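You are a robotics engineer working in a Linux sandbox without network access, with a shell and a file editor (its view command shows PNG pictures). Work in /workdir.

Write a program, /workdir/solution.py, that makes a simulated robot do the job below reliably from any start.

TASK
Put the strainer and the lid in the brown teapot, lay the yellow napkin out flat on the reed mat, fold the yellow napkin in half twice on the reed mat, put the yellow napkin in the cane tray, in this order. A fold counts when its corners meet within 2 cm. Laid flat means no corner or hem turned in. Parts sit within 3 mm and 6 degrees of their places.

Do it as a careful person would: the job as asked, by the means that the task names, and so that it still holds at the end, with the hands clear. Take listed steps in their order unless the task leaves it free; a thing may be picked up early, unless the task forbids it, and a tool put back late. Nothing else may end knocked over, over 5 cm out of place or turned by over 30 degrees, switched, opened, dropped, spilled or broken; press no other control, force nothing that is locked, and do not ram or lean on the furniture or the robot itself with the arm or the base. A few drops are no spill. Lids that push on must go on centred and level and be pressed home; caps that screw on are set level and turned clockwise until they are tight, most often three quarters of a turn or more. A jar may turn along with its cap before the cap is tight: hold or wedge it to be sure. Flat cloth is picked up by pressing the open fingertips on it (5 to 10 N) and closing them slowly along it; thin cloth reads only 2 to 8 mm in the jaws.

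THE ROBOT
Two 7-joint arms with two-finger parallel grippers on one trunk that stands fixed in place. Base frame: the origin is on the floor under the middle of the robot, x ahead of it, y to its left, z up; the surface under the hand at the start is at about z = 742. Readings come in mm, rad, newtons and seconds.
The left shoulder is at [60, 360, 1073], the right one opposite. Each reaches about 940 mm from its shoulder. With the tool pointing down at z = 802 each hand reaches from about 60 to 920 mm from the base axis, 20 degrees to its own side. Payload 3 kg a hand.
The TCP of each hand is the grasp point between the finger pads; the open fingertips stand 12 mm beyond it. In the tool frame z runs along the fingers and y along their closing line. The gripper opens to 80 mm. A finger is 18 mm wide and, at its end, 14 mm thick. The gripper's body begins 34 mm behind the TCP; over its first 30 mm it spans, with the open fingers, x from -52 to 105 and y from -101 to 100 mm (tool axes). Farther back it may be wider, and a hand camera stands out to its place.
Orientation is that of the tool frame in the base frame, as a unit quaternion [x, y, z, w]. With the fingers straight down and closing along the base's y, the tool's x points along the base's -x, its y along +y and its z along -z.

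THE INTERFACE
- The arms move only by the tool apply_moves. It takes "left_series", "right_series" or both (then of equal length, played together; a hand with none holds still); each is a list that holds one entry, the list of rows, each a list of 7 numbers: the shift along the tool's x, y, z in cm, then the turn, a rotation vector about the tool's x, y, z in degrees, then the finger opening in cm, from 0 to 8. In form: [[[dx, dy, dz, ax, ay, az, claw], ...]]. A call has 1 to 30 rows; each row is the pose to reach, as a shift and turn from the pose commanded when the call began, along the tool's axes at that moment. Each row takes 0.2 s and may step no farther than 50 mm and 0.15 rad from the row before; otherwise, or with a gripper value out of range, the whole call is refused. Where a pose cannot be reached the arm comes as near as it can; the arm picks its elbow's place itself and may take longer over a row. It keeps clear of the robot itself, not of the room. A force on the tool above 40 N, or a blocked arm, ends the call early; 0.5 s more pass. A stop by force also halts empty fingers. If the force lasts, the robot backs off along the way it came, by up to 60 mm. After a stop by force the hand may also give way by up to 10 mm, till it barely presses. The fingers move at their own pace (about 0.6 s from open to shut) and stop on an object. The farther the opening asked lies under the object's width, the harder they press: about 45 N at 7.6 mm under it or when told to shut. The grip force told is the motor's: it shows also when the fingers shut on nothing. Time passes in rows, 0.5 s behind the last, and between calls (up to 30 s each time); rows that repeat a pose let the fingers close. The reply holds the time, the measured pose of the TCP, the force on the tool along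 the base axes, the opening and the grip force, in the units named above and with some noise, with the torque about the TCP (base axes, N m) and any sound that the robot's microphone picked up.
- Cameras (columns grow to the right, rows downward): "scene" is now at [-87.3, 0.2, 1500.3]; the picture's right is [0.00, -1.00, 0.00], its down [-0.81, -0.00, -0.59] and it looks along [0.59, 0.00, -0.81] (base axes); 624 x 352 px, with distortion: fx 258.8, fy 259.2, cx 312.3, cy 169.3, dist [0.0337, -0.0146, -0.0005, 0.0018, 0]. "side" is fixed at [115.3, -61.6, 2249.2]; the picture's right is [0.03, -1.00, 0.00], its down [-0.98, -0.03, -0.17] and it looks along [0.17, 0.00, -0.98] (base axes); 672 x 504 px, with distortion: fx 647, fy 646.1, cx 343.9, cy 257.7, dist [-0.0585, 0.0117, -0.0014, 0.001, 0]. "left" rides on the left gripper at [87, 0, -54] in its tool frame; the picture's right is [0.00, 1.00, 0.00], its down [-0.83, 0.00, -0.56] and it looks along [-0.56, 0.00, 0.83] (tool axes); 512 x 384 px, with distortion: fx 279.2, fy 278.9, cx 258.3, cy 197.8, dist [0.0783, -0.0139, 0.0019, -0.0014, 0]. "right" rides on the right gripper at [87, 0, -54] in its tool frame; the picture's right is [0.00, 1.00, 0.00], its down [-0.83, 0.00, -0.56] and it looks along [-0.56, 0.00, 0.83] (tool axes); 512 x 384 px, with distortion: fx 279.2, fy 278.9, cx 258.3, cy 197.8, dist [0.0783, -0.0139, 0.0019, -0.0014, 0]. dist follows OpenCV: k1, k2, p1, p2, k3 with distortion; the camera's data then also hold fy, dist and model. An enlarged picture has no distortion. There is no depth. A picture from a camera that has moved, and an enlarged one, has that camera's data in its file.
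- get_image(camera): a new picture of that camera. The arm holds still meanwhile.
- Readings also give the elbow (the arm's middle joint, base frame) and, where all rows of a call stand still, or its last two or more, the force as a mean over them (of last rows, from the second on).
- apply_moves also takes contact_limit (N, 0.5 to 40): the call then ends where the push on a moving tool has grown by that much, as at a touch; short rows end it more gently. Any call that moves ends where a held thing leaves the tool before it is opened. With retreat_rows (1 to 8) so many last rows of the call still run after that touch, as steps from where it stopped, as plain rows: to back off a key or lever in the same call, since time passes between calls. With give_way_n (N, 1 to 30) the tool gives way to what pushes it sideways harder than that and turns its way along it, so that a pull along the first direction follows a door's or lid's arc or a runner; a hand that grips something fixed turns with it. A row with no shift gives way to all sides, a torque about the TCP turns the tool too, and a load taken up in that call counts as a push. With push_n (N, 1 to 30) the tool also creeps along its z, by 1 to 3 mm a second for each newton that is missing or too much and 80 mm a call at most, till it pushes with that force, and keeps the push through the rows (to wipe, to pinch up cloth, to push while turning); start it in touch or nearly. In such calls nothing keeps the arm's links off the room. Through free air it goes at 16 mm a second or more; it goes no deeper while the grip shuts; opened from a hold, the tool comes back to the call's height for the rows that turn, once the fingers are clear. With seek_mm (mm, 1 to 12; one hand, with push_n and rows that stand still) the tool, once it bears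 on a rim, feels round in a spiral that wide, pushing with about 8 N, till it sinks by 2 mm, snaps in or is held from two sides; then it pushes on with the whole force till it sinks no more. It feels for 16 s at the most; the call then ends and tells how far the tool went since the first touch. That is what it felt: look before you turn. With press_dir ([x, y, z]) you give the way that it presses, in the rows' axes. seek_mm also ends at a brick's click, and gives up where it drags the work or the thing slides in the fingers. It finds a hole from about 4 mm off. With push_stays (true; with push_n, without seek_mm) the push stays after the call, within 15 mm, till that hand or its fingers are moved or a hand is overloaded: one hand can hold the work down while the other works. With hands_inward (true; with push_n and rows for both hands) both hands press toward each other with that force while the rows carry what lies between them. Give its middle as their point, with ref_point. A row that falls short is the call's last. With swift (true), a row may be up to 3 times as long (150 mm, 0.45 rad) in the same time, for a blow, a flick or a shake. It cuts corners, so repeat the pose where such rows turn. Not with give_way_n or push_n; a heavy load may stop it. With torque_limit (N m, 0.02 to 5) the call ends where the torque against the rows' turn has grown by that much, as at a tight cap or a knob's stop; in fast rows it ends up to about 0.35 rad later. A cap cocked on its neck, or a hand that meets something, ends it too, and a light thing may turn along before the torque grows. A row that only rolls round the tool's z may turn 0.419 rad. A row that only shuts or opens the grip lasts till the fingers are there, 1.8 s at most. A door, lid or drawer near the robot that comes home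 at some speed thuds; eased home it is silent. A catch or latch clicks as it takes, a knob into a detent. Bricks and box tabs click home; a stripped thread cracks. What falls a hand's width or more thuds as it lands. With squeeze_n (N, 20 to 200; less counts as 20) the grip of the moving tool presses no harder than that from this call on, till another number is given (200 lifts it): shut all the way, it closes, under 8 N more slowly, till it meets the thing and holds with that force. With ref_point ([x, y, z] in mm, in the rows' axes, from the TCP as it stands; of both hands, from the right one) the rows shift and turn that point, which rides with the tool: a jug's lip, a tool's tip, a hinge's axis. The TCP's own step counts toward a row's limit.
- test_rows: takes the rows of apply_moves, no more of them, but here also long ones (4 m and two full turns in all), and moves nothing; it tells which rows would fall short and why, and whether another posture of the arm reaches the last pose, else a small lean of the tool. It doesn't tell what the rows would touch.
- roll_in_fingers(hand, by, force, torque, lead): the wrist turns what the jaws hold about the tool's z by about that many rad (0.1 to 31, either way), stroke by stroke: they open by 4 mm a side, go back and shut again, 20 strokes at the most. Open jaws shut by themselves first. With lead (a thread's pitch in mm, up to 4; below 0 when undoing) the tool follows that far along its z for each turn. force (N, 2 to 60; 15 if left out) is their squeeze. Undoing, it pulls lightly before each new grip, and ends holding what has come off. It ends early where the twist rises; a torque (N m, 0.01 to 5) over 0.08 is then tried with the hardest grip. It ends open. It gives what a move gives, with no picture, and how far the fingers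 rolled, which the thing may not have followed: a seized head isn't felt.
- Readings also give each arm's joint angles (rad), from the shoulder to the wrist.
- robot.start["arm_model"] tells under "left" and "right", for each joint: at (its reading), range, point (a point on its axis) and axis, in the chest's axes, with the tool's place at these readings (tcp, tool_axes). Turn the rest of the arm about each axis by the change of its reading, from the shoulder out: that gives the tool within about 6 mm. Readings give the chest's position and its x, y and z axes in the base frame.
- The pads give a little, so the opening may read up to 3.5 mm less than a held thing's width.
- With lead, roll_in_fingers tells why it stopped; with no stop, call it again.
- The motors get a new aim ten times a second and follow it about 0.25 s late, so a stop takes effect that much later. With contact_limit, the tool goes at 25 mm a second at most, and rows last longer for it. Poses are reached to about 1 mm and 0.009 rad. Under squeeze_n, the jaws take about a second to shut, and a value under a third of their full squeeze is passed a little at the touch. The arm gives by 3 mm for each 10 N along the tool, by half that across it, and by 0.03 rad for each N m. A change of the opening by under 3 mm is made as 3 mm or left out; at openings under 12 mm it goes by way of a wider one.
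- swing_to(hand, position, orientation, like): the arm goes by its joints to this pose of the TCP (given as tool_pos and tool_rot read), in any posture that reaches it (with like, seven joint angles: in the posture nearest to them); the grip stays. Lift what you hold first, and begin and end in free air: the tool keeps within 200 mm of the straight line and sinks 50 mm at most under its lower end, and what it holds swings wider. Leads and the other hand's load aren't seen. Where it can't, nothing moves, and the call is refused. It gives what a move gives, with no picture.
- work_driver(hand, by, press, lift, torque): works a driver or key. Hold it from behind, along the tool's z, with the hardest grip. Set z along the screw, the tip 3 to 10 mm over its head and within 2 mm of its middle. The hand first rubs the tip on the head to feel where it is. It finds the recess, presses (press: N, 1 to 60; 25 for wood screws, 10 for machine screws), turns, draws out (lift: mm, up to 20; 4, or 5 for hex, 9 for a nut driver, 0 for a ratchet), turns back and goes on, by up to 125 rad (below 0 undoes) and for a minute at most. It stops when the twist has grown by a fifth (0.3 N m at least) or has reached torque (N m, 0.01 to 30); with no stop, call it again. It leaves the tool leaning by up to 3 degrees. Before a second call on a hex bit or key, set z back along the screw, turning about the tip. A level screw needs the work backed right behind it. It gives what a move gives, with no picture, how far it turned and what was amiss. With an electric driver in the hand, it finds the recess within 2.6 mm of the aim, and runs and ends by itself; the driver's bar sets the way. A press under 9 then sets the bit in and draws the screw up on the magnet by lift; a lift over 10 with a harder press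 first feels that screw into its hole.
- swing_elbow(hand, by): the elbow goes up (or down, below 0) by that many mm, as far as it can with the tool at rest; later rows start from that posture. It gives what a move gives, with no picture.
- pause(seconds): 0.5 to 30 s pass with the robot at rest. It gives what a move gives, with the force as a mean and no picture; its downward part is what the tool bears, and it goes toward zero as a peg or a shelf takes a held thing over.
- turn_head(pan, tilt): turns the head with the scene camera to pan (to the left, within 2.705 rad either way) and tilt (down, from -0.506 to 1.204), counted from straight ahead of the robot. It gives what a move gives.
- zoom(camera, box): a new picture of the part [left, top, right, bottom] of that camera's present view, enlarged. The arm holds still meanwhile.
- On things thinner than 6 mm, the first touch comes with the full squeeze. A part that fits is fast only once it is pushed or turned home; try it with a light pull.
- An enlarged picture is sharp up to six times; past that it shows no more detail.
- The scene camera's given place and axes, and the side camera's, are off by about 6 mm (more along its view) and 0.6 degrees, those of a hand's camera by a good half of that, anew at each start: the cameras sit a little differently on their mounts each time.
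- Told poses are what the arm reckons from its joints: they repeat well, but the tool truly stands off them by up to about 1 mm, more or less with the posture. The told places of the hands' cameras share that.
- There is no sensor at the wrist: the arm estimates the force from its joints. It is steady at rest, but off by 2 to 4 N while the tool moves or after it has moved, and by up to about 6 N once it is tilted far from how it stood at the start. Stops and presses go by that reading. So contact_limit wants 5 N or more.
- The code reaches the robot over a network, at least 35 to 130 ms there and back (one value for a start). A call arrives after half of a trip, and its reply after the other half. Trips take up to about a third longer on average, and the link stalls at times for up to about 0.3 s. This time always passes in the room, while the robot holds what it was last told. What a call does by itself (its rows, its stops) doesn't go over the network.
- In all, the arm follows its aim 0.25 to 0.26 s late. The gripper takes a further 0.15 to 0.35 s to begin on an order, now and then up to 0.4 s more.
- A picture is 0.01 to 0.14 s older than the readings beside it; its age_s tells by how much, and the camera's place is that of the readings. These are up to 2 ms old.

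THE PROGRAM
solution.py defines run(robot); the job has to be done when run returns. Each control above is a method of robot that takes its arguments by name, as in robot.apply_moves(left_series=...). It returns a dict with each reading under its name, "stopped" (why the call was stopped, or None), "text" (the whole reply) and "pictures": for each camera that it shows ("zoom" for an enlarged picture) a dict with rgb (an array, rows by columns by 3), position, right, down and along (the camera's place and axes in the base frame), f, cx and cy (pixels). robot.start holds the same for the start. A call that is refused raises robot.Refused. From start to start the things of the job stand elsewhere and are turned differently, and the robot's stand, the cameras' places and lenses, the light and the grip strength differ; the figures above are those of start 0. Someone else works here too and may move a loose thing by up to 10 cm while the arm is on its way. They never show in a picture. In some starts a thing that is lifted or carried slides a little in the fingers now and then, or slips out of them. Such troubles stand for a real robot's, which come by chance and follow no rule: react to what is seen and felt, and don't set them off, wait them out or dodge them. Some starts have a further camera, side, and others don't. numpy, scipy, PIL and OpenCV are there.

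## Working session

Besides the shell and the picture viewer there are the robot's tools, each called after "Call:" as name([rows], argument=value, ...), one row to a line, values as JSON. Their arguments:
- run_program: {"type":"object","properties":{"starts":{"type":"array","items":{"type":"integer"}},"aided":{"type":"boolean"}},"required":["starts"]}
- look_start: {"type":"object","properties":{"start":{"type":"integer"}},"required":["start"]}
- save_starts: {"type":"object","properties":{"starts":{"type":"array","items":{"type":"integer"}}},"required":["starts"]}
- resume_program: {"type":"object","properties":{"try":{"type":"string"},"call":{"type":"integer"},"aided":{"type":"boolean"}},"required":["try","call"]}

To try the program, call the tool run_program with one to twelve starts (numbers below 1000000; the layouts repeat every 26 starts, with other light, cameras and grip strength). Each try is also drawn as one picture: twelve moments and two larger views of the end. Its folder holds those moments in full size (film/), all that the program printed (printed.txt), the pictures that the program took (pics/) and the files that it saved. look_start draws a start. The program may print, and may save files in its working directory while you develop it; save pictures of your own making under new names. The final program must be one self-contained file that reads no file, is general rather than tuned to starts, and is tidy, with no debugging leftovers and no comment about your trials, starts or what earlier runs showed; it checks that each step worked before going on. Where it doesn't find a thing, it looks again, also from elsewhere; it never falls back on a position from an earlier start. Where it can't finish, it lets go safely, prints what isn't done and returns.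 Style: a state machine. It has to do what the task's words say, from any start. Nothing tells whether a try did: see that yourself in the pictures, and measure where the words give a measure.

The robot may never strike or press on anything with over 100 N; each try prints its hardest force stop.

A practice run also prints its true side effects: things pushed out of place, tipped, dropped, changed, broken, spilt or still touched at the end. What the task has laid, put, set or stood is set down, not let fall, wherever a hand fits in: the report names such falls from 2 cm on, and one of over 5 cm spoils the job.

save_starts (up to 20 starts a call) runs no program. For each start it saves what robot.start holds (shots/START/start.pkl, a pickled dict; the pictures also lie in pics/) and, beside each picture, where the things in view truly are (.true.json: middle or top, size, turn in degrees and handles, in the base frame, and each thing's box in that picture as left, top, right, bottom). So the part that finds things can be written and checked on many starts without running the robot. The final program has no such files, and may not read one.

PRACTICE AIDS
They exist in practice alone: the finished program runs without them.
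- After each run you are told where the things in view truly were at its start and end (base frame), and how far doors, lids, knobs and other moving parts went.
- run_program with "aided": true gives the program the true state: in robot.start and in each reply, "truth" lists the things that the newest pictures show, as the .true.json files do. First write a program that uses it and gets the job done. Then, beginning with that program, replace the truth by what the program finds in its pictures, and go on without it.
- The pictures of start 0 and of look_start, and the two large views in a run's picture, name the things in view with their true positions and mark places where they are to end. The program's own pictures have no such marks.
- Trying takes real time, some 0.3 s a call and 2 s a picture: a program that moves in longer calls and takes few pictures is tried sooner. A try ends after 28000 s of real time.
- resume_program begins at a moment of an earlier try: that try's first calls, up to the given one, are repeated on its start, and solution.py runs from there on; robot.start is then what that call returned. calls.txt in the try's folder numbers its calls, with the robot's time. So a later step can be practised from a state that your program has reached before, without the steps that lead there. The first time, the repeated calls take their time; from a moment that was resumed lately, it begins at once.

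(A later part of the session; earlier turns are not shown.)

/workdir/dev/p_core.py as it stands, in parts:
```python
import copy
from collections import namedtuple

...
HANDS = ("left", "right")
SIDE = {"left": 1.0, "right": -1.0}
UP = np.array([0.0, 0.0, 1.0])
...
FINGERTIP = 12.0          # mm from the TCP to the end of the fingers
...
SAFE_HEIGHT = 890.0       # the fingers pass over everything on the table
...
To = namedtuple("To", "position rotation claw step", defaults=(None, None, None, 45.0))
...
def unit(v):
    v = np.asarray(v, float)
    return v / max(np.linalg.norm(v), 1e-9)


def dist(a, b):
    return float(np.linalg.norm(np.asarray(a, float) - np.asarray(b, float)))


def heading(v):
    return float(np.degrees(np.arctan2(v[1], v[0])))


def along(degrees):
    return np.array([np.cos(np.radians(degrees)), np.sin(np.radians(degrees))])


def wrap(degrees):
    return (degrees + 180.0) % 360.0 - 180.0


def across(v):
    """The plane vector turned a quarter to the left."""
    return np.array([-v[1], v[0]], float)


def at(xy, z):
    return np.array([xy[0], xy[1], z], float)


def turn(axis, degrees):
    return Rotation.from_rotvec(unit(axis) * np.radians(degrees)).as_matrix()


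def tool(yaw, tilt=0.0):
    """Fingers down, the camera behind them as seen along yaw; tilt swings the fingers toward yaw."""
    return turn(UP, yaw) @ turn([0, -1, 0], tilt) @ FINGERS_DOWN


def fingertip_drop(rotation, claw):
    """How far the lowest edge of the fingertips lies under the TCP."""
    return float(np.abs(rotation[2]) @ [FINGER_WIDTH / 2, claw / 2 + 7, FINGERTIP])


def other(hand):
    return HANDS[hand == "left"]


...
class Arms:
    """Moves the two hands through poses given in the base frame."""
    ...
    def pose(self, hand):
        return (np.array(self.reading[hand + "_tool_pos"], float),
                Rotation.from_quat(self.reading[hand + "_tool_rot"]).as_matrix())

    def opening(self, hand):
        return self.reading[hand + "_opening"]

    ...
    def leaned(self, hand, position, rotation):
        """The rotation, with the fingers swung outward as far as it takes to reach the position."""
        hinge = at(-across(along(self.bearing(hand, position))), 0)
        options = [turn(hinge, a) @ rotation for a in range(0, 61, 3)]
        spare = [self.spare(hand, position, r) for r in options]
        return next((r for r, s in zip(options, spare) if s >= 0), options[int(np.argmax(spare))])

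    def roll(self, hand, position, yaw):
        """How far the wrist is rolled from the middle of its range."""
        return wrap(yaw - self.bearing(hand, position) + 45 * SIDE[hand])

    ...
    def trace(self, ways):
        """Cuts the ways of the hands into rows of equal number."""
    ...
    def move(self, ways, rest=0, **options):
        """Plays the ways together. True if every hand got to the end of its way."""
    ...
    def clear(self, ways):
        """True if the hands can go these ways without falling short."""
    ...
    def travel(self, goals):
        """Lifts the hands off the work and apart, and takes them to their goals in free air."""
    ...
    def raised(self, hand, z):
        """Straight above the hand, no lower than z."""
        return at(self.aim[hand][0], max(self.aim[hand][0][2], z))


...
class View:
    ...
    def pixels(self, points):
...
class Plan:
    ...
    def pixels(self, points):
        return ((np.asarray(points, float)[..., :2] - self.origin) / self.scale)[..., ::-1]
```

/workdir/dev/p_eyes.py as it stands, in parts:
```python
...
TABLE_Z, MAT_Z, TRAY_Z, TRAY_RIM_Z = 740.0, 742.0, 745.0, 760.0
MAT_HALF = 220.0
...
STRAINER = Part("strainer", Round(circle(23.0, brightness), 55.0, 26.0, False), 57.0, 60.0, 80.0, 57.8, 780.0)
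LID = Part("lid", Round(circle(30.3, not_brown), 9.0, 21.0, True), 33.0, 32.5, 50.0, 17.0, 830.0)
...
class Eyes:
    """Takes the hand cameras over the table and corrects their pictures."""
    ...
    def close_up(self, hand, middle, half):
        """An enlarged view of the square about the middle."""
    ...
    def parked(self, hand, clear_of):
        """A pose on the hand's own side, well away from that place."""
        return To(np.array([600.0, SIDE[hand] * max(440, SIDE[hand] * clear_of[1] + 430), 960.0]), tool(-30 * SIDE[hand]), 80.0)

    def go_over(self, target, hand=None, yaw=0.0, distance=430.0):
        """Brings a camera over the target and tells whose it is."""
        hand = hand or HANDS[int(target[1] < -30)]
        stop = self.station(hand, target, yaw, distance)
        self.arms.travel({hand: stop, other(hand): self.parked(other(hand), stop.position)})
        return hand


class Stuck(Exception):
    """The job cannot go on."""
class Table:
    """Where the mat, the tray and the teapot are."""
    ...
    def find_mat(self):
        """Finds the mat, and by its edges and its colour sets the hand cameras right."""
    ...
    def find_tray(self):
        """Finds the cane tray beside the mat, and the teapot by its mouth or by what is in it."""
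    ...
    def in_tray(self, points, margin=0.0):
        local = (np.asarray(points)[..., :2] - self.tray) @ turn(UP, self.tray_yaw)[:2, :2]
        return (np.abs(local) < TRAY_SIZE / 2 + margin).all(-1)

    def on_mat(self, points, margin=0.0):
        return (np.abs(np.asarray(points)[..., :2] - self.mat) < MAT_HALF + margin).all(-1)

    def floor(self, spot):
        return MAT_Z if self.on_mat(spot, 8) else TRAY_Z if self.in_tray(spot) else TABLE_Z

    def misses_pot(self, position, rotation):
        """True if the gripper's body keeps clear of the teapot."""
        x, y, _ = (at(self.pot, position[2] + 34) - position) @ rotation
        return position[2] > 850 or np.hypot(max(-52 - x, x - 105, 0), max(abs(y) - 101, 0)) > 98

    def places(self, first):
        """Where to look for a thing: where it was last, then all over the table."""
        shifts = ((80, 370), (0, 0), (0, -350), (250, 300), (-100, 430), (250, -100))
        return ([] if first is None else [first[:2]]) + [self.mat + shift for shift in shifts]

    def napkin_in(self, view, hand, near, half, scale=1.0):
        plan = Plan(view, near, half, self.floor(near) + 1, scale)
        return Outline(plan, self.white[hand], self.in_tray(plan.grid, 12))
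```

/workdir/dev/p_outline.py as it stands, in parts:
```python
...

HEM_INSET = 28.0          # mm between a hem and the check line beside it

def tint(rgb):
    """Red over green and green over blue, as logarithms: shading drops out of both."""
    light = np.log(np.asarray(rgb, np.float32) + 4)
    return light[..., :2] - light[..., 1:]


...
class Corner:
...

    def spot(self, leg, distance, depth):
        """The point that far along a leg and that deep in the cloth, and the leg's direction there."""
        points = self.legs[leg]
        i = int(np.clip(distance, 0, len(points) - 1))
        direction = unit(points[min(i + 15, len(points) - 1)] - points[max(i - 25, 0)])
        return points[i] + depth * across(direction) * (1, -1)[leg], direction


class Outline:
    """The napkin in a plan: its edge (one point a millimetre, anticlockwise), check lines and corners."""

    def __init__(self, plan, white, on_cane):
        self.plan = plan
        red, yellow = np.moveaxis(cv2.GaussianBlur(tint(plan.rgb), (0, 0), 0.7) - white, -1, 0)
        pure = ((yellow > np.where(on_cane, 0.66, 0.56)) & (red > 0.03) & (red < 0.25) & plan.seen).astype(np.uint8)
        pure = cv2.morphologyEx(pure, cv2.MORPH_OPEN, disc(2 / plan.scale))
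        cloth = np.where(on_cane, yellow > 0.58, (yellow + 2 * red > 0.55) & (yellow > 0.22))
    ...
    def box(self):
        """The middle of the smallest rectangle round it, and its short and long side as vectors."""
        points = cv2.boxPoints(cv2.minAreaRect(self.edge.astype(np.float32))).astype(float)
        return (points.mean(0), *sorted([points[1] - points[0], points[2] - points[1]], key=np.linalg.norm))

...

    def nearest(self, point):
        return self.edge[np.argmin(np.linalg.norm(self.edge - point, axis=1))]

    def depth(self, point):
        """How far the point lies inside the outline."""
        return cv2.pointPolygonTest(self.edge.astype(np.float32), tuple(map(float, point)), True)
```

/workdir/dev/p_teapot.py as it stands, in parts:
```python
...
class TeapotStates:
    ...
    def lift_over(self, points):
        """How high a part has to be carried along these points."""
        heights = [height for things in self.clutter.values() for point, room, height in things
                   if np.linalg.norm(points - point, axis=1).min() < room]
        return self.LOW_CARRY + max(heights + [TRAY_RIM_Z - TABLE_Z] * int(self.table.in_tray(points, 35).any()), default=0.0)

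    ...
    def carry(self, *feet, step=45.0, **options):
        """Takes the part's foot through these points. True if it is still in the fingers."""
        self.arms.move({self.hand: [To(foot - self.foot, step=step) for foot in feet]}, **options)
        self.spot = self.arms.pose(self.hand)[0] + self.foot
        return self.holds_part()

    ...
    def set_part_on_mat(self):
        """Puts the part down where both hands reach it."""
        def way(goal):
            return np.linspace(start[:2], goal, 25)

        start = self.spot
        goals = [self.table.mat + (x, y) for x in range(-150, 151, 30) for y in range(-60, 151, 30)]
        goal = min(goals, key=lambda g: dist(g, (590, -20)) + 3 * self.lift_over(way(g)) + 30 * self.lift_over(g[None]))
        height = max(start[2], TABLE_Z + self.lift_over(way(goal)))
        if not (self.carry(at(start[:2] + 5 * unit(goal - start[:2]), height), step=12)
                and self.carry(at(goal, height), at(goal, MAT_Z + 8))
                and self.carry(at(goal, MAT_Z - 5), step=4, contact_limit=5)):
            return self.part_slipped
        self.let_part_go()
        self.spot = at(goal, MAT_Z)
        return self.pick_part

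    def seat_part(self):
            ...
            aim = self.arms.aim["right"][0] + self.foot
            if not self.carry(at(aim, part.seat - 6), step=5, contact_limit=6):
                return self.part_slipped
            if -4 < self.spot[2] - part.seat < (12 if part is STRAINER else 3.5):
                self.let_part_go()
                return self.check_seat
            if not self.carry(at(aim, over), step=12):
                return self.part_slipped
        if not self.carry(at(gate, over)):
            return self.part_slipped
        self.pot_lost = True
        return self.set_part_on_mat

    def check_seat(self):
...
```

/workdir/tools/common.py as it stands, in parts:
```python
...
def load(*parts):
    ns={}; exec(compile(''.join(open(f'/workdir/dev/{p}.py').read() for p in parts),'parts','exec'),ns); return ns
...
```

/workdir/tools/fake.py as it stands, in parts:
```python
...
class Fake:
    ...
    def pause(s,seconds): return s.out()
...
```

```bash
cd /workdir; python3 - <<'E'
s=open('dev/p_teapot.py').read()
s=s.replace("height = max(start[2], TABLE_Z + self.lift_over(way(goal)))","height = TABLE_Z + self.lift_over(way(goal))")
s=s.replace('''        if not self.carry(at(gate, over)):
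            return self.part_slipped
        self.pot_lost = True
        return self.set_part_on_mat
''','''        return self.put_part_back if self.carry(at(gate, over)) else self.part_slipped

    def put_part_back(self):
        following = self.set_part_on_mat()
        self.table.find_tray()
        return following
''')
open('dev/p_teapot.py','w').write(s)
E
cat > dev/p_cloth.py <<'E'


# ---------------------------------------------------------------- laying the napkin out

NAPKIN = 290.0
CLOTH = 1.5               # mm that one layer stands over the surface
PINCH = 44.0              # opening from which the fingers gather one layer
# Where and how a hand stands on the cloth; out points to the corner that it gathers, if any.
Grip = namedtuple("Grip", "spot yaw tilt claw out", defaults=(PINCH, np.zeros(2)))
# An end of a stretch of edge to hang the napkin by: a "corner", a "tip" or a point of a "hem".
End = namedtuple("End", "point kind")


class ClothWork:
    """What the hands do with cloth."""

    def see_napkin(self):
        for place in self.table.places(self.napkin_at):
            for _ in range(3):
                hand = self.eyes.go_over(at(place, MAT_Z))
                napkin = self.table.napkin_in(self.eyes.close_up(hand, at(place, MAT_Z), 250), hand, place, 280)
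                if not napkin.found:
                    break
                place = self.napkin_at = napkin.middle
                if napkin.whole:
                    return napkin
        raise Stuck("the napkin was not found")

    def work_place(self):
        """The part of the mat that both hands reach best."""
        return np.clip([560.0, 0.0], self.table.mat - (50, 0), self.table.mat + 50)

    def tilt_to_reach(self, hand, spot, yaw, wanted=0):
        tilts = sorted(range(-40, 21, 2), key=lambda tilt: abs(tilt - wanted))
        return max(tilts, key=lambda tilt: min(self.arms.spare(hand, at(spot, 755), tool(yaw, tilt)), 0))

    def touch(self, grip, above=0.0):
        """The TCP with the fingertips that far above one layer of cloth."""
        return at(grip.spot, self.table.floor(grip.spot) + CLOTH + fingertip_drop(tool(grip.yaw, grip.tilt), 0) + above)

    def approach(self, grips):
        """The ways from free air down to just above the cloth."""
        gap = grips["left"].spot - grips["right"].spot if len(grips) == 2 else np.zeros(2)
        apart = at(unit(gap), 0) * np.clip(340 - np.linalg.norm(gap), 0, 200) / 2
        ways = {}
        for hand, grip in grips.items():
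            rotation, high = tool(grip.yaw, grip.tilt), self.touch(grip, 135) + SIDE[hand] * apart
            ways[hand] = [To(high, self.arms.leaned(hand, high, rotation), grip.claw),
                          To(self.touch(grip, 28), rotation), To(self.touch(grip, 4), step=12)]
        return ways

    def possible(self, ways):
        """True if the ways keep clear of the teapot and the arms can go them."""
        return all(self.table.misses_pot(p, r) for poses in self.arms.trace(ways).values() for p, r, _ in poses) \
            and self.arms.clear(ways)

    def press(self, grips):
        """Presses the fingertips lightly on the cloth and tells at what heights they bear."""
        self.arms.move({h: [To(self.touch(grip, -2), step=3)] for h, grip in grips.items()})
        return {h: self.arms.pose(h)[0][2] for h in grips}

    def lift(self, ways, **options):
        """Slack cloth can feel as if it had left the fingers, so a stopped first lift is taken up again."""
        return self.arms.move(ways, **options) or self.arms.move(ways, **options)

    def pinch(self, grips):
        """Gathers the top layer at the grips and lifts it a little. True if every hand has cloth."""
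        arms = self.arms
        if not arms.move(self.approach(grips)):
            return False
        z = self.press(grips)
        arms.move({h: [To(at(g.spot, z[h] - 1.1), claw=0.0), To(at(g.spot - g.out * g.claw / 2, z[h] - 1.1), step=12)]
                   for h, g in grips.items()})
        arms.move({h: [To()] for h in grips})
        self.lift({h: [To(at(arms.aim[h][0], z[h] + 40), step=14)] for h in grips})
        return all(arms.opening(h) > 0.8 for h in grips)

    def put_down(self, hands):
        """Lowers whatever cloth the hands have and lets it go."""
        arms = self.arms
        hands = [h for h in hands if arms.claw[h] == 0]
        if hands:
            spots = {h: arms.aim[h][0][:2] for h in hands}
            arms.move({h: [To(at(p, self.table.floor(p) + 26 + 14 * self.table.in_tray(p, 30)), step=35)] for h, p in spots.items()})
            arms.move({h: [To(claw=PINCH), To()] for h in hands})
            self.napkin_at = np.mean(list(spots.values()), 0)

    def slide(self, spots, by, step):
        """Slides the napkin under the two hands, which press on it at these spots."""
        ways = {}
        for hand, spot in zip(HANDS, sorted(spots, key=lambda p: -p[1])):
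            ends = []
            for p in (spot, spot + by):
                rotation = self.arms.leaned(hand, at(p, 755), tool(-90 * SIDE[hand]))
                ends.append((at(p, self.table.floor(p) + CLOTH + fingertip_drop(rotation, 14)), rotation))
            (start, first), (end, last) = ends
            high = start + 120 * UP + (0, 50 * SIDE[hand], 0)
            ways[hand] = [To(high, self.arms.leaned(hand, high, first), 14.0), To(start + 28 * UP, first),
                          To(start + 4 * UP, step=12), To(start - 1.3 * UP, step=3),
                          To(end - 1.3 * UP, last, step=step), To(end + 30 * UP, step=15)]
        if not (self.possible(ways) and self.arms.move(ways)):
            return False
        self.napkin_at = self.napkin_at + by
        return True


class SpreadStates(ClothWork):
    """The napkin is hung by one point or by a stretch of its edge and drawn out onto the mat."""

    def spread(self):
        self.count("spreading the napkin", 28)
        self.undo("lay the napkin out flat")
        self.napkin = napkin = self.see_napkin()
        if napkin.area > 0.84 * NAPKIN ** 2 and self.cures.sum() == 0:
            return self.smooth
        self.cures[:] = 0
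        self.stalls = 0 if napkin.area > self.widest + 2500 else self.stalls + 1
        self.widest = max(self.widest, napkin.area)
        if self.held and self.stalls < 4 or napkin.area > 0.45 * NAPKIN ** 2 and self.stalls == 0:
            for _, first, second in sorted(self.stretches(napkin), key=lambda found: -found[0])[:7]:
                for grips, ways, ends in self.lay_plans(napkin, first, second):
                    if self.possible({h: way + ways[h] for h, way in self.approach(grips).items()}):
                        self.plan = grips, ways, ends
                        return self.lay
        self.stalls, self.widest = 0, 0.0
        return self.drag

    def drag(self):
        """Hangs the napkin by one corner and draws it out lengthwise, so that further corners show."""
        arms, napkin, table = self.arms, self.napkin, self.table
        corners = [c for c in napkin.corners if c.checked > 0.04 and not self.was_held(c.tip)]
        tips = sorted(napkin.edge[napkin.tips()], key=lambda p: -dist(p, napkin.middle) + self.chance.normal(0, 12))
        spots = [(c.tip, c.inward) for c in sorted(corners, key=lambda c: -c.checked)] + [(p, napkin.inward(p)) for p in tips]
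        for tip, inward in spots:
            spot = tip + 28 * inward
            hand = HANDS[int(arms.spare("left", at(spot, 755), tool(0)) < -30)]
            start = np.array([min(self.work_place()[0], 600), max(table.mat[1] - 150, -230 if hand == "left" else -500)])
            path = [at(start + (0, y), z) for y, z in ((0, 1140), (110, 1070), (260, 900), (370, 790), (430, 761))]
            yaw, last = min(((heading(inward) + 90 + k, k) for k in (0, 180)), key=lambda y: max(
                abs(arms.roll(hand, spot, y[0])), abs(arms.roll(hand, path[0], y[1])), abs(arms.roll(hand, path[-1], y[1]))))
            grip = Grip(spot, yaw, self.tilt_to_reach(hand, spot, yaw))
            if not table.misses_pot(self.touch(grip), tool(yaw, grip.tilt)):
                continue
            aside = self.eyes.parked(other(hand), max((spot, path[0], path[-1]), key=lambda p: -SIDE[hand] * p[1]))
            arms.travel({hand: self.approach({hand: grip})[hand][0], other(hand): aside})
            way = [To(p, arms.leaned(hand, p, tool(y))) for p, y in zip([at(spot, 980)] + path, [yaw] + 5 * [last])]
            laid = self.pinch({hand: grip}) and arms.move({hand: way[:2]}, rest=2) and arms.move({hand: way[2:]})
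            self.put_down([hand])
            if laid:
                self.napkin_at, self.held = start + (0, 240), [start + (0, 440)]
            return self.spread
        raise Stuck("the napkin lies where no hand can take it")

    def was_held(self, point):
        return any(dist(point, held) < 60 for held in self.held)

    def stretches(self, napkin):
        """Stretches of edge to hang the napkin by, with the cloth to their left, as (merit, end, end)."""
        edge, count, hems = napkin.edge, len(napkin.edge), napkin.hems()
        corners = [c for c in napkin.corners if c.checked > 0.045]
        ends = [End(c.tip, "corner") for c in corners]
        ends += [End(p, "tip") for p in edge[napkin.tips()] if all(dist(p, c.tip) > 30 for c in corners)]
        pairs = [(a, b) for a in ends for b in ends if 185 < dist(a.point, b.point) < 335]
        for corner in corners:
            for leg, order in zip(corner.legs, (1, -1)):
                if len(leg) > 140:
                    pairs.append((End(corner.tip, "corner"), End(leg[np.clip(len(leg) - 30, 130, 235)], "hem"))[::order])
        for a, b in pairs:
            length, off = dist(a.point, b.point), (edge - a.point) @ across(unit(b.point - a.point))
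            i, j = (np.linalg.norm(edge - end.point, axis=1).argmin() for end in (a, b))
            between = (i + np.arange((j - i) % count)) % count
            if off[between].min() < -28 or off.max() < 70 or len(between) > 1.5 * length:
                continue
            held = sum(self.was_held(end.point) for end in (a, b))
            merit = 170 * hems[between].mean() + sum({"corner": 55, "hem": 35, "tip": 0}[end.kind] for end in (a, b))
            merit += -0.45 * abs(length - 285) + off.min().clip(-60) + 0.1 * off.max() + (0, 10, -200)[held]
            yield merit + self.chance.normal(0, 1 + 18 * self.stalls), a, b

    def lay_plans(self, napkin, first, second):
        """The ways to take this stretch with both hands and lay it, the handiest first."""
        direction = unit(second.point - first.point)
        inward, spots = across(direction), []
        for end, toward in ((first, direction), (second, -direction)):
            spots.append((end.point + {"corner": 21 * (toward + inward), "hem": 16 * inward,
                                       "tip": 24 * napkin.inward(end.point)}[end.kind], end.kind, -unit(toward + inward)))
        options = []
        for left, right in (spots, spots[::-1]):
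            angle = 90 + wrap(heading(left[0] - right[0]) - 90)
            far = np.sign(inward @ along(angle - 90))
            for wanted in (0, 14) if dist(left[0], right[0]) > 200 else (14, 20):
                grips = {}
                for hand, (spot, kind, out) in zip(HANDS, (left, right)):
                    yaw = angle - 90 - SIDE[hand] * (90 + 45 * far * (kind != "hem"))
                    grips[hand] = Grip(spot, yaw, self.tilt_to_reach(hand, spot, yaw, wanted), PINCH, out * (kind == "corner"))
                if abs(angle - 90) < 112:
                    options.append((abs(angle - 90) + wanted, grips, far, wanted))
        for _, grips, far, wanted in sorted(options, key=lambda option: option[0]):
            yield (grips, *self.lay_ways(grips, far, wanted))

    def lay_ways(self, grips, far, tilt):
        """From the grips up to the hang and down onto the mat; far tells on which side the cloth trails."""
        left, right = (grips[h].spot - grips[h].out * PINCH / 2 for h in HANDS)
        angle, span, place = 90 + wrap(heading(left - right) - 90), dist(left, right), self.work_place()
        depth = 35.0 if any(g.out.any() for g in grips.values()) else 18.0
        hang, x_end = MAT_Z + NAPKIN - depth, place[0] - far * (NAPKIN / 2 - depth)
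        x_start = np.clip(place[0] + 220 * far, 310, 810)
        turns = np.linspace([*(left + right) / 2, MAT_Z + 160, angle], [x_start, place[1], MAT_Z + 345, 90], 5)
        stops = [(v[:3], v[3], 49.0) for v in turns] + [(np.array([x, place[1], z]), 90, step) for x, z, step in (
            (x_start, hang + 22, 20), (x_start - 90 * far, hang - 40, 38), (x_end + 110 * far, MAT_Z + 90, 38),
            (x_end + 40 * far, MAT_Z + 30, 38))]
        ways, ends = {}, {}
        for hand, grip in grips.items():
            yaw, spot = grip.yaw - angle + 90, np.array([x_end, place[1] + SIDE[hand] * span / 2])
            ends[hand] = end = Grip(spot, yaw, self.tilt_to_reach(hand, spot, yaw, tilt), PINCH, turn(UP, 90 - angle)[:2, :2] @ grip.out)
            points = [(middle + SIDE[hand] * at(along(a), 0) * span / 2, a, step) for middle, a, step in stops]
            ways[hand] = [To(p, self.arms.leaned(hand, p, tool(a - 90 + yaw, tilt)), step=step) for p, a, step in points]
            ways[hand].append(To(self.touch(end, 3), tool(yaw, end.tilt), step=15))
        return ways, ends

    def lay(self):
        arms, (grips, ways, ends) = self.arms, self.plan
        self.held = [grip.spot for grip in grips.values()]
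        if not (self.pinch(grips) and arms.move(ways)):
            self.put_down(HANDS)
            return self.spread
        z = self.press(ends)
        arms.move({h: [To(at(g.spot, z[h] - (0.8 if g.out.any() else -3)), claw=PINCH + 8),
                       To(at(g.spot + g.out * (PINCH / 2 + 4), z[h] - (0.8 if g.out.any() else -3)), step=9)] for h, g in ends.items()})
        self.napkin_at, self.held = self.work_place(), [g.spot + 30 * g.out for g in ends.values()]
        return self.spread

    def smooth(self):
        """Works on the worst corner until the napkin lies flat with all four corners out."""
        self.count("smoothing the napkin", 32)
        napkin, table = self.napkin, self.table
        quad = napkin.quad()
        self.quad = quad = np.roll(quad, -int(np.argmin(quad.sum(1))), 0)  # near right, far right, far left, near left
        self.flaws = napkin.flaws(quad)
        if napkin.area < 0.8 * NAPKIN ** 2:
            return self.spread
        worst = int(self.flaws.argmax())
        if self.flaws[worst] > 8 + self.tries["smoothing the napkin"] / 4:
            self.cures[worst] += 1
            first, second = (self.comb, self.iron) if self.flaws[worst] > 25 else (self.iron, self.comb)
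            return (first, second, first, second, self.lay_again)[min(self.cures[worst], 5) - 1]
        if not table.on_mat(quad, -4).all() or dist(napkin.middle, self.work_place()) > 70:
            self.draw(self.work_place() - napkin.middle)
            return self.look_at_smoothing
        self.done("lay the napkin out flat")
        return self.fold_once

    def look_at_smoothing(self):
        self.napkin = self.see_napkin()
        return self.smooth

    def lay_again(self):
        """Has the napkin hung by the corners that lie well."""
        self.held, self.stalls, self.widest = [self.quad[self.flaws.argmax()]] * 2, 0, 0.0
        return self.spread

    def draw(self, by):
        """Slides the napkin by its leading end."""
        lead = self.quad[[1, 2] if by[0] > 0 else [0, 3]]
        back = self.quad.mean(0) - lead.mean(0)
        return self.slide([p + 45 * unit(q - p) + 60 * unit(back) for p, q in (lead, lead[::-1])], by, 12)

    def comb(self):
        """Slides the flawed end past the mat's edge and draws it back, which opens what is tucked under."""
        worst = int(self.flaws.argmax())
        sign = 1.0 if worst in (1, 2) else -1.0
        lead = self.quad[[1, 2] if sign > 0 else [0, 3]]
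        by = np.array([self.table.mat[0] + sign * (MAT_HALF + 30 + 1.2 * min(self.flaws[worst], 40)) - self.quad[worst][0], 0.0])
        back = unit(self.quad.mean(0) - lead.mean(0))
        if self.slide([p + 35 * unit(q - p) + 120 * back for p, q in (lead, lead[::-1])], by, 25):
            self.quad = self.quad + by
            self.arms.travel({h: To(self.arms.raised(h, SAFE_HEIGHT)) for h in HANDS})
            self.draw(self.work_place() - self.quad.mean(0))
        return self.look_at_smoothing

    def iron(self):
        """One hand holds the napkin down while the other strokes the worst corner outward."""
        arms, napkin, worst = self.arms, self.napkin, int(self.flaws.argmax())
        corner = self.quad[worst]
        gap = dist(corner, napkin.nearest(corner))
        direction = unit(corner - napkin.middle)
        start, end = corner - direction * min(2 * gap + 55, 130), corner + 22 * direction
        hand = HANDS[worst < 2]
        anchor, angle = start - 175 * direction, heading(direction)
        grips = {hand: Grip(start, angle + 180, min(self.tilt_to_reach(hand, p, angle + 180) for p in (start, end)), 14.0),
                 other(hand): Grip(anchor, angle, self.tilt_to_reach(other(hand), anchor, angle))}
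        ways = self.approach(grips)
        finish = {hand: [To(self.touch(grips[hand]._replace(spot=end)))], other(hand): []}
        if self.possible({h: ways[h] + finish[h] for h in HANDS}) and arms.move(ways):
            z = self.press(grips)[hand] + 0.3
            arms.move({hand: [To(at(start, z + 1)), To(at(start, z)), To(at(end, z), step=14), To(at(end, z + 25))]})
        return self.look_at_smoothing
E
cat > dev/p_fold.py <<'E'


# ---------------------------------------------------------------- folding and stowing the napkin

# While the hanging halves are laid: mm drawn along, and the height over that at which their ends touch.
DRAW_OUT = ((0, 25), (40, 12), (130, -6), (190, -28), (235, -62))
DRAW_LENGTH = 275.0
# The two hands in a line through the middle, this far apart, with the fingers tilted toward each other.
Pair = namedtuple("Pair", "middle angle span tilt")


class FoldStates(ClothWork):
    """Each fold is pinched up along its crease, so that the halves hang together, and drawn out flat."""

    def pair_stop(self, pair, z, claw=None, step=35.0):
        """A stop for both hands with the fingertips at that height."""
        stops = {}
        for hand in HANDS:
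            spot = pair.middle + SIDE[hand] * along(pair.angle) * pair.span / 2
            rotation = self.arms.leaned(hand, at(spot, z + FINGERTIP), tool(pair.angle + 90 + 90 * SIDE[hand], pair.tilt))
            stops[hand] = To(at(spot, z + fingertip_drop(rotation, 0)), rotation, claw, step)
        return stops

    @staticmethod
    def joined(stops):
        return {hand: [stop[hand] for stop in stops] for hand in HANDS}

    def fold_stops(self, pair, claw, angle, sign, place):
        """The stops down to the crease, those from there to where it is laid, and those away from it."""
        drop = NAPKIN / 2 - claw / 2 + 2
        direction = -sign * across(along(angle))
        end = pair._replace(middle=place + direction * (drop - NAPKIN / 4), angle=angle)
        start = end.middle - DRAW_LENGTH * direction
        down = [self.pair_stop(pair._replace(span=340), MAT_Z + 125, claw, 45), self.pair_stop(pair, MAT_Z + 36),
                self.pair_stop(pair, MAT_Z + 6, step=14)]
        turns = np.linspace([*pair.middle, pair.angle], [*start, angle], 7)
        over = [self.pair_stop(pair._replace(middle=v[:2], angle=v[2]), MAT_Z + drop + 25, step=30) for v in turns]
        over += [self.pair_stop(end._replace(middle=start + s * direction), MAT_Z + drop + z) for s, z in DRAW_OUT]
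        over += [self.pair_stop(end._replace(middle=end.middle - 13 * direction), MAT_Z + 25), self.pair_stop(end, MAT_Z + 8, step=12)]
        away = [self.pair_stop(end, MAT_Z + 8, 24.0)] * 2 + [self.pair_stop(end, MAT_Z + 70, step=20)]
        return down, over, away, direction

    def awkwardness(self, stops):
        """How near the stops come to the limits of the arms or to the teapot."""
        cost = 0.0
        for stop in stops:
            for hand, (position, rotation, *_) in stop.items():
                spare = self.arms.spare(hand, position, rotation)
                cost += max(40 - spare, 0) + 0.4 * max(spare - 290, 0) + 200 * (1 - abs(rotation[2, 2]))
                cost += 5 * max(165 - dist(position[:2], self.table.pot), 0)
        return cost / len(stops)

    def places_on_mat(self, half):
        """Middles at which a thing that reaches this far along x and y lies well within the mat."""
        room = np.minimum(MAT_HALF - 14 - np.asarray(half), 70)
        return [self.table.mat + room * (x, y) for x in (-1, 0, 1) for y in (-0.3, 0.4, 1)]

    def fold(self, options, claw, forces, thickness):
        """Folds by the first of the options that the arms can do. True once the fold is laid."""
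        arms = self.arms
        for pair, angle, sign, place in options:
            down, over, away, direction = self.fold_stops(pair, claw, angle, sign, place)
            if self.possible(self.joined(down + over + away)):
                break
        else:
            raise Stuck("the arms cannot reach to fold the napkin")
        if not arms.move(self.joined(down)) or self.has_moved():
            return False
        for force in forces:
            closing = [To(claw=c) for c in np.linspace(claw, 0, int(claw / 6) + 1)[1:]]
            arms.move({h: 5 * [To()] + closing + 2 * [To()] for h in HANDS}, push_n=force,
                      press_dir=(arms.aim["left"][1].T @ -UP).tolist())
            self.lift(self.joined([self.pair_stop(pair, MAT_Z + 5, 0.0, 3)] * 2 + [self.pair_stop(pair, MAT_Z + 25, step=8)]), rest=2)
            if all(arms.opening(h) > thickness for h in HANDS):
                break
            arms.move(self.joined([self.pair_stop(pair, MAT_Z + 1, step=8)] + [self.pair_stop(pair, MAT_Z + 1, min(claw + 10, 80))] * 3
                                  + [self.pair_stop(pair, MAT_Z + 14, step=6), self.pair_stop(pair, MAT_Z + 14, claw),
                                     self.pair_stop(pair, MAT_Z + 6, step=6)]))
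        else:
            return False
        if not arms.move(self.joined(over)):
            self.put_down(HANDS)
            return False
        arms.move(self.joined(away))
        self.napkin_at, self.crease_side = place, direction
        return True

    def has_moved(self):
        """True if the hand camera, just over the napkin, sees its edge elsewhere than the last look did."""
        napkin, view = self.napkin, self.eyes.view("right")
        inward = across((np.roll(napkin.edge, -8, 0) - np.roll(napkin.edge, 8, 0)).T).T / 16
        wrong, judged = 0, 0
        for depth in (9, -9):
            uv = view.pixels(np.c_[napkin.edge + depth * inward, np.full(len(inward), MAT_Z + 2)])
            uv = uv[((uv > 1) & (uv < view.size - 2)).all(1)].astype(int)
            yellow = (tint(view.rgb[uv[:, 1], uv[:, 0]]) - self.table.white["right"])[:, 1]
            cloth, mat = yellow > 0.5, np.abs(yellow - 0.1) < 0.17
            wrong, judged = wrong + (mat if depth > 0 else cloth).sum(), judged + (cloth | mat).sum()
        return wrong > 0.12 * judged

    def fold_once(self):
        """The first crease is laid slantwise, so that the arms have room side by side at the second."""
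        self.count("folding the napkin", 10)
        quad = self.quad
        left, right = quad[2:].mean(0), quad[:2].mean(0)
        pair = Pair((left + right) / 2, heading(left - right), dist(left, right) - 46, 0)
        options = [(pair, angle, sign, place) for angle in (35, 145) for sign in (1, -1) for place in self.places_on_mat((162, 144))]
        options.sort(key=lambda o: self.awkwardness(self.fold_stops(o[0], PINCH, *o[1:])[1][4:])
                     + self.awkwardness([self.pair_stop(Pair(o[3], (o[1] + 90) % 180, 106, 18), MAT_Z)]))
        self.folds = 1
        return self.check_fold if self.fold(options[:12], PINCH, (5, 8), 1.0) else self.look_at_smoothing

    def fold_again(self):
        self.count("folding the napkin", 10)
        middle, short, _ = self.napkin.box()
        angle = heading(short) % 180
        options = [(Pair(middle, angle, np.linalg.norm(short) - 40, tilt), laid, sign, place) for tilt in (18, 26)
                   for laid in (90, angle) for sign in (1, -1) for place in self.places_on_mat((80, 80))]
        options.sort(key=lambda o: self.awkwardness(self.fold_stops(o[0], 70.0, *o[1:])[1][4:]) + 30 * (o[1] != 90))
        self.folds += self.fold(options[:6] + [o for o in options[6:] if o[0].tilt > 18][:10], 70.0, (14, 19), 2.3)
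        return self.check_fold

    def lies_folded(self, napkin):
        """True if the outline is the rectangle that the folds so far should leave."""
        _, short, long = napkin.box()
        size = np.linalg.norm([short, long], axis=1)
        return bool((np.abs(size - (NAPKIN / 2, NAPKIN / self.folds)) < 19).all()) and napkin.area > 0.85 * size.prod()

    def check_fold(self):
        self.napkin = self.see_napkin()
        if not self.lies_folded(self.napkin):
            return self.start_over
        if self.folds == 1:
            return self.fold_again
        self.done("fold the napkin in half twice")
        return self.stow

    def start_over(self):
        self.count("folding the napkin afresh", 3)
        self.held, self.stalls, self.widest = [], 0, 0.0
        self.cures[:] = 0
        self.tries["smoothing the napkin"] = 0
        return self.spread

    def stow(self):
        """Takes the packet by its last crease and draws it out into the free end of the tray."""
        self.count("stowing the napkin", 6)
        arms, table, hand = self.arms, self.table, "right"
        middle, *sides = self.napkin.box()
        side = max(sides, key=lambda s: abs(unit(s) @ self.crease_side))
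        outward = unit(side) * np.sign(side @ self.crease_side)
        crease = middle + outward * (np.linalg.norm(side) / 2 - 18)
        table.find_tray()
        lengthwise = along(table.tray_yaw) * np.sign(along(table.tray_yaw) @ (table.pot - table.tray))
        direction = along(table.tray_yaw - 90)
        end = table.tray - 45 * lengthwise + 48 * direction
        yaw = min((heading(outward) + 90, heading(outward) - 90), key=lambda y: abs(arms.roll(hand, crease, y)))
        last = table.tray_yaw + (0 if wrap(yaw - heading(outward)) > 0 or lengthwise[0] > 0 else 180)
        rotation = arms.leaned(hand, at(crease, 760), tool(yaw))
        arms.travel({hand: To(at(crease, SAFE_HEIGHT), rotation, 60.0), "left": self.eyes.parked("left", crease)})
        arms.move({hand: [To(at(crease, MAT_Z + 55))]})
        if self.has_moved():
            return self.check_fold
        arms.move({hand: [To(at(crease, MAT_Z + 19), step=12), To(claw=0.0), To()]})
        self.lift({hand: [To(at(crease - 10 * outward, MAT_Z + 45), step=12)]}, rest=1)
        hang = MAT_Z + NAPKIN / 2 + 50
        way = [To(at(crease - 70 * outward, hang), step=30), To(at(end - 170 * direction, hang), tool(last), step=35)]
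        way += [To(at(end - s * direction, z), step=step) for s, z, step in (
            (130, hang - 45, 30), (60, MAT_Z + 85, 30), (8, MAT_Z + 36, 30), (0, MAT_Z + 24, 8))]
        if arms.opening(hand) < 2.3 or not arms.move({hand: way}):
            self.put_down([hand])
            return self.check_fold
        arms.move({hand: [To(claw=24.0), To(), To(at(end, MAT_Z + 30), step=8), To(at(end + 25 * direction, MAT_Z + 32), step=10),
                          To(at(end + 25 * direction, SAFE_HEIGHT), step=25)]})
        self.napkin_at = end - 48 * direction
        return self.check_stowed

    def check_stowed(self):
        napkin = self.see_napkin()
        if not (self.lies_folded(napkin) and self.table.in_tray(napkin.edge, 3).all()):
            return self.start_over
        self.done("put the napkin in the tray")
        return None
E
cat > dev/p_job.py <<'E'


# ---------------------------------------------------------------- the job

class Job(TeapotStates, SpreadStates, FoldStates):
    """Each state is a method that does one step and returns the next state, or None at the end."""

    STEPS = ("put the strainer in the teapot", "put the lid on the teapot", "lay the napkin out flat",
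             "fold the napkin in half twice", "put the napkin in the tray")

    def __init__(self, robot):
        self.arms = Arms(robot)
        self.eyes = Eyes(self.arms)
        self.table = Table(self.arms, self.eyes)
        self.chance = np.random.default_rng(0)
        self.tries, self.steps_done = Counter(), 0
        self.part, self.spot, self.foot, self.hand, self.clutter = STRAINER, None, None, None, {}
        self.napkin, self.napkin_at, self.plan = None, None, None
        self.held, self.stalls, self.widest = [], 0, 0.0
        self.quad, self.flaws, self.cures = None, None, np.zeros(4, int)
        self.folds, self.crease_side = 0, None

    def count(self, what, limit):
        self.tries[what] += 1
        if self.tries[what] > limit:
            raise Stuck(f"{what} did not work")

    def done(self, step):
        self.steps_done = self.STEPS.index(step) + 1

    def undo(self, step):
        self.steps_done = self.STEPS.index(step)

    def survey(self):
        self.table.find_mat()
        self.table.find_tray()
        return self.find_part

    def withdraw(self):
        """Sets down what a hand may still have and takes both hands away."""
        for hand in HANDS:
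            if self.arms.claw[hand] == 0:
                if self.arms.opening(hand) > 0.8:
                    self.arms.move({hand: [To(at(self.arms.aim[hand][0], MAT_Z + 20), step=5)]}, contact_limit=5)
                self.arms.move({hand: [To(claw=80.0), To()]})
        self.arms.travel({hand: self.eyes.parked(hand, (0, 0)) for hand in HANDS})

    def work(self):
        state = self.survey
        try:
            while state:
                state = state()
        except (Stuck, self.arms.robot.Refused) as trouble:
            print(f"Stopped: {trouble}.")
        self.withdraw()
        left = self.STEPS[self.steps_done:]
        print("Not done: " + "; ".join(left) + "." if left else "All steps are done.")


def run(robot):
    Job(robot).work()
E
python3 - <<'E'
s=open('/workdir/dev/p_core.py').read()
s=s.replace("from collections import namedtuple","from collections import Counter, namedtuple")
open('/workdir/dev/p_core.py','w').write(s)
s=open('/workdir/dev/p_outline.py').read()
s=s.replace('''    def nearest(self, point):''','''    def flaws(self, quad):
        """For each corner of the quad, about how many mm of cloth are missing there."""
        sides = np.linalg.norm(quad - np.roll(quad, 1, 0), axis=1)
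        short = NAPKIN - 4 - np.minimum(sides, np.roll(sides, -1))
        unsure = [all(c.checked < 0.03 or dist(c.tip, point) > 15 for c in self.corners) for point in quad]
        return np.array([dist(point, self.nearest(point)) for point in quad]) + 0.6 * short.clip(0) + 6.0 * np.array(unsure)

    def inward(self, tip):
        return unit(self.edge[np.linalg.norm(self.edge - tip, axis=1) < 40].mean(0) - tip)

    def nearest(self, point):''')
a=s.index('    def depth(self, point):'); s=s[:a].rstrip()+'\n'
a=s.index('    def spot(self, leg'); b=s.index('class Outline'); s=s[:a].rstrip()+'\n\n\n'+s[b:]
s=s.replace("HEM_INSET = 28.0 ","NAPKIN = 290.0\nHEM_INSET = 28.0 ")
open('/workdir/dev/p_outline.py','w').write(s)
s=open('/workdir/dev/p_cloth.py').read().replace("NAPKIN = 290.0\n","")
open('/workdir/dev/p_cloth.py','w').write(s)
E
cat > dev/d_trace.py <<'E'


# ======== development only
import os, time, pickle, re, json, traceback
np.set_printoptions(precision=1, suppress=True, linewidth=200)
T0=time.time(); LOG=open('log.txt','a'); START=int((re.findall(r'start(\d+)',os.getcwd()) or [0])[-1])
TRUTH={}; NCALL=[0]; NOW=[0.]; STATE=['']; JOB=[None]; HOOK={}
def log(*a): print(f'[{NCALL[0]} {NOW[0]:.0f}s {time.time()-T0:.0f}]',*a,file=LOG,flush=True)
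def note_truth(r):
    for t in r.get('truth',[]): TRUTH[t['name']]=t
def cloth():
    n=TRUTH.get('yellow napkin')
    if not n: return ''
    C=np.array(n['own_corners']); D=np.linalg.norm(C[:,None]-C,axis=-1)
    return f"open {n['lies_open']} near {np.sort(D,1)[:,1].max():.0f} all {D.max():.0f} {C.astype(int).tolist()}"
def parts(): return [(k[-6:],TRUTH[k]['centre'],TRUTH[k]['tilt']) for k in ('teapot strainer','brown teapot lid','brown teapot') if k in TRUTH]
def hands(): 
    a=JOB[0].arms; return ' '.join(f"{h[0].upper()}{a.pose(h)[0]} F{a.force(h)} o{a.opening(h)} g{a.grip(h)}" for h in HANDS)
class Spy:
    def __init__(s,robot): s.r=robot; s.start=robot.start; s.Refused=robot.Refused; note_truth(robot.start)
    def __getattr__(s,name):
        def f(**a):
            NCALL[0]+=1
            try: r=getattr(s.r,name)(**a)
            except s.Refused as e: log('   REFUSED',name,str(e)[:200]); raise
            note_truth(r); NOW[0]=r.get('t',NOW[0])
            if name=='swing_to': log('   SWING',a['hand'],'like' in a)
            if r.get('stopped'): log('   STOP',r['stopped'][:90],[r.get(h+'_opening') for h in HANDS])
            if name in('apply_moves','test_rows') and ('short' in r['text'] or 'sound' in r['text']): log('   TEXT' if name!='test_rows' else '   TEST',[l[:170] for l in r['text'].split('\n') if 'short' in l or 'sound' in l])
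            if name=='apply_moves' and ('push_n' in a or 'contact_limit' in a): log('   moved',{k:v for k,v in a.items() if k in('push_n','contact_limit')},*[f"{h[0].upper()}{np.array(r[h+'_tool_pos'])} F{np.array(r[h+'_ft_force'])} o{r[h+'_opening']}" for h in HANDS if h+'_series' in a])
            return r
        return f
def wrap_method(cls,name,after):
    old=getattr(cls,name)
    def new(self,*a,**k):
        r=old(self,*a,**k); after(self,r,*a,**k); return r
    new.__name__=name; setattr(cls,name,new)
def keep(tag,view,**more):
    t=JOB[0].table
    pickle.dump(dict(view=view.__dict__,truth=dict(TRUTH),state=STATE[0],mat=t.mat,tray=t.tray,tray_yaw=t.tray_yaw,white=t.white,**more),open(f'v{NCALL[0]:04d}_{STATE[0]}_{tag}.pkl','wb'))
LAST=[None]
def _seen(s,r,cam,*a): LAST[0]=(r,cam); (STATE[0] in('survey','find_part','pick_part','seat_part','check_seat','fold_once','fold_again','stow') and keep(cam,r))
wrap_method(Eyes,'view',_seen); wrap_method(Eyes,'close_up',_seen)
def _napkin(s,o):
    keep('napkin',LAST[0][0],hand=LAST[0][1],c=o.middle,did=HOOK.get('did',''),held=s.held); b=o.box()
    log('NAPKIN after',HOOK.get('did',''),'area',round(o.area/841),'box',np.linalg.norm(b[1:],axis=1),'flaws',o.flaws(np.roll(o.quad(),-int(np.argmin(o.quad().sum(1))),0)) if o.area>6e4 else '',cloth())
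wrap_method(ClothWork,'see_napkin',_napkin)
wrap_method(ClothWork,'pinch',lambda s,r,g: log('   pinch',r,[(x.spot,round(x.yaw),x.tilt,int(x.out.any())) for x in g.values()],[s.arms.opening(h) for h in g]))
wrap_method(ClothWork,'press',lambda s,r,g: log('   press',[(round(float(r[h]-s.touch(g[h])[2]),1),float(s.arms.force(h)[2])) for h in g]))
wrap_method(ClothWork,'slide',lambda s,r,sp,by,st: log('   slide',r,np.array(sp).round().tolist(),by))
wrap_method(ClothWork,'lift',lambda s,r,w,**k: log('   lift',r,[(s.arms.opening(h),s.arms.grip(h)) for h in w],cloth() if STATE[0][:4] in('fold','stow') else ''))
wrap_method(FoldStates,'has_moved',lambda s,r: log('   has_moved',r,cloth()))
wrap_method(FoldStates,'fold',lambda s,r,*a: log('   fold',r,s.napkin_at,s.crease_side))
wrap_method(TeapotStates,'see_part',lambda s,r,*a: log('   see',r,parts()[int(s.part is LID):][:1]))
wrap_method(Table,'pot_in',lambda s,r,*a: log('   pot',r,parts()))
wrap_method(Table,'find_mat',lambda s,r: log('   mat',s.mat,TRUTH.get('reed mat',{}).get('top'),s.eyes.errors['left'],s.eyes.errors['right']))
wrap_method(Table,'find_tray',lambda s,r: log('   tray',s.tray,s.tray_yaw,TRUTH.get('cane tray',{}).get('centre')))
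MEMO=('chance','tries','steps_done','spot','foot','hand','clutter','napkin_at','held','stalls','widest','quad','flaws','cures','folds','crease_side')
def memo(j): return dict(job={k:getattr(j,k) for k in MEMO},lid=j.part is LID,table={k:getattr(j.table,k) for k in('mat','tray','pot','tray_yaw','white')},eyes=dict(errors=j.eyes.errors,mount=j.eyes.mount,lens={h:v.__dict__ for h,v in j.eyes.lens.items()}),start={k:j.arms.robot.start[k] for k in('arm_model','chest position','pictures')},claw=j.arms.claw,aim=j.arms.aim,truth=dict(TRUTH))
def drive(j,state,limit):
    JOB[0]=j
    try:
        while state and NOW[0]<limit:
            STATE[0]=n=state.__name__
            if n in('spread','look_at_smoothing','check_fold','find_part','check_stowed'): pickle.dump(memo(j),open(f'memo{NCALL[0]:04d}_{n}.pkl','wb'))
            if n in('drag','lay','comb','iron','fold_once','fold_again','stow'): HOOK['did']=n+(str(int(j.flaws.argmax())) if n in('comb','iron') else '')
            log('STATE',n,*(parts() if n in('check_seat','part_slipped') or n=='spread' and 'did' not in HOOK else []))
            state=state()
    except Stuck as e: log('STUCK',e); print('Stuck',e)
    except Exception: log('CRASH',traceback.format_exc()); print(traceback.format_exc())
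    j.withdraw(); log('END',j.steps_done,cloth()); print('steps',j.steps_done,'t',NOW[0])
def revive(robot,path):
    m=pickle.load(open(path,'rb')); r=robot.pause(seconds=0.5); robot.start={**r,**m['start']}; TRUTH.update(m['truth']); j=Job(robot)
    for k,v in m['job'].items(): setattr(j,k,v)
    for k,v in m['table'].items(): setattr(j.table,k,v)
    j.part=LID if m['lid'] else STRAINER; j.eyes.errors=m['eyes']['errors']; j.eyes.mount=m['eyes']['mount']; j.arms.claw=m['claw']; j.arms.aim=m['aim']; JOB[0]=j; return j
def run(robot):
    j=Job(Spy(robot)); drive(j,j.survey,LIMIT)
E
cat > tools/mk.sh <<'E'
#!/bin/bash
# mk.sh            clean build;   mk.sh LIMIT [extra.py]   development build
cd /workdir/dev; cat p_head.py p_core.py p_shapes.py p_outline.py p_eyes.py p_teapot.py p_cloth.py p_fold.py p_job.py > ../solution.py
if [ -n "$1" ]; then cat d_trace.py >> ../solution.py; echo "LIMIT=$1" >> ../solution.py; fi
if [ -n "$2" ]; then cat $2 >> ../solution.py; fi
python3 -m py_compile ../solution.py && wc -l ../solution.py
E
chmod +x tools/mk.sh; cat > dev/p_head.py <<'E'
"""Puts the strainer and the lid in the teapot, lays the napkin out flat, folds it twice and stows it in the tray.

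Lengths are in mm and angles in degrees, in the robot's base frame. Job at the end of the file is the state machine.
"""
E
tools/mk.sh 600; python3 -m pyflakes solution.py 2>&1 | head
```

```text
1503 ../solution.py
python3.13: No module named pyflakes
```

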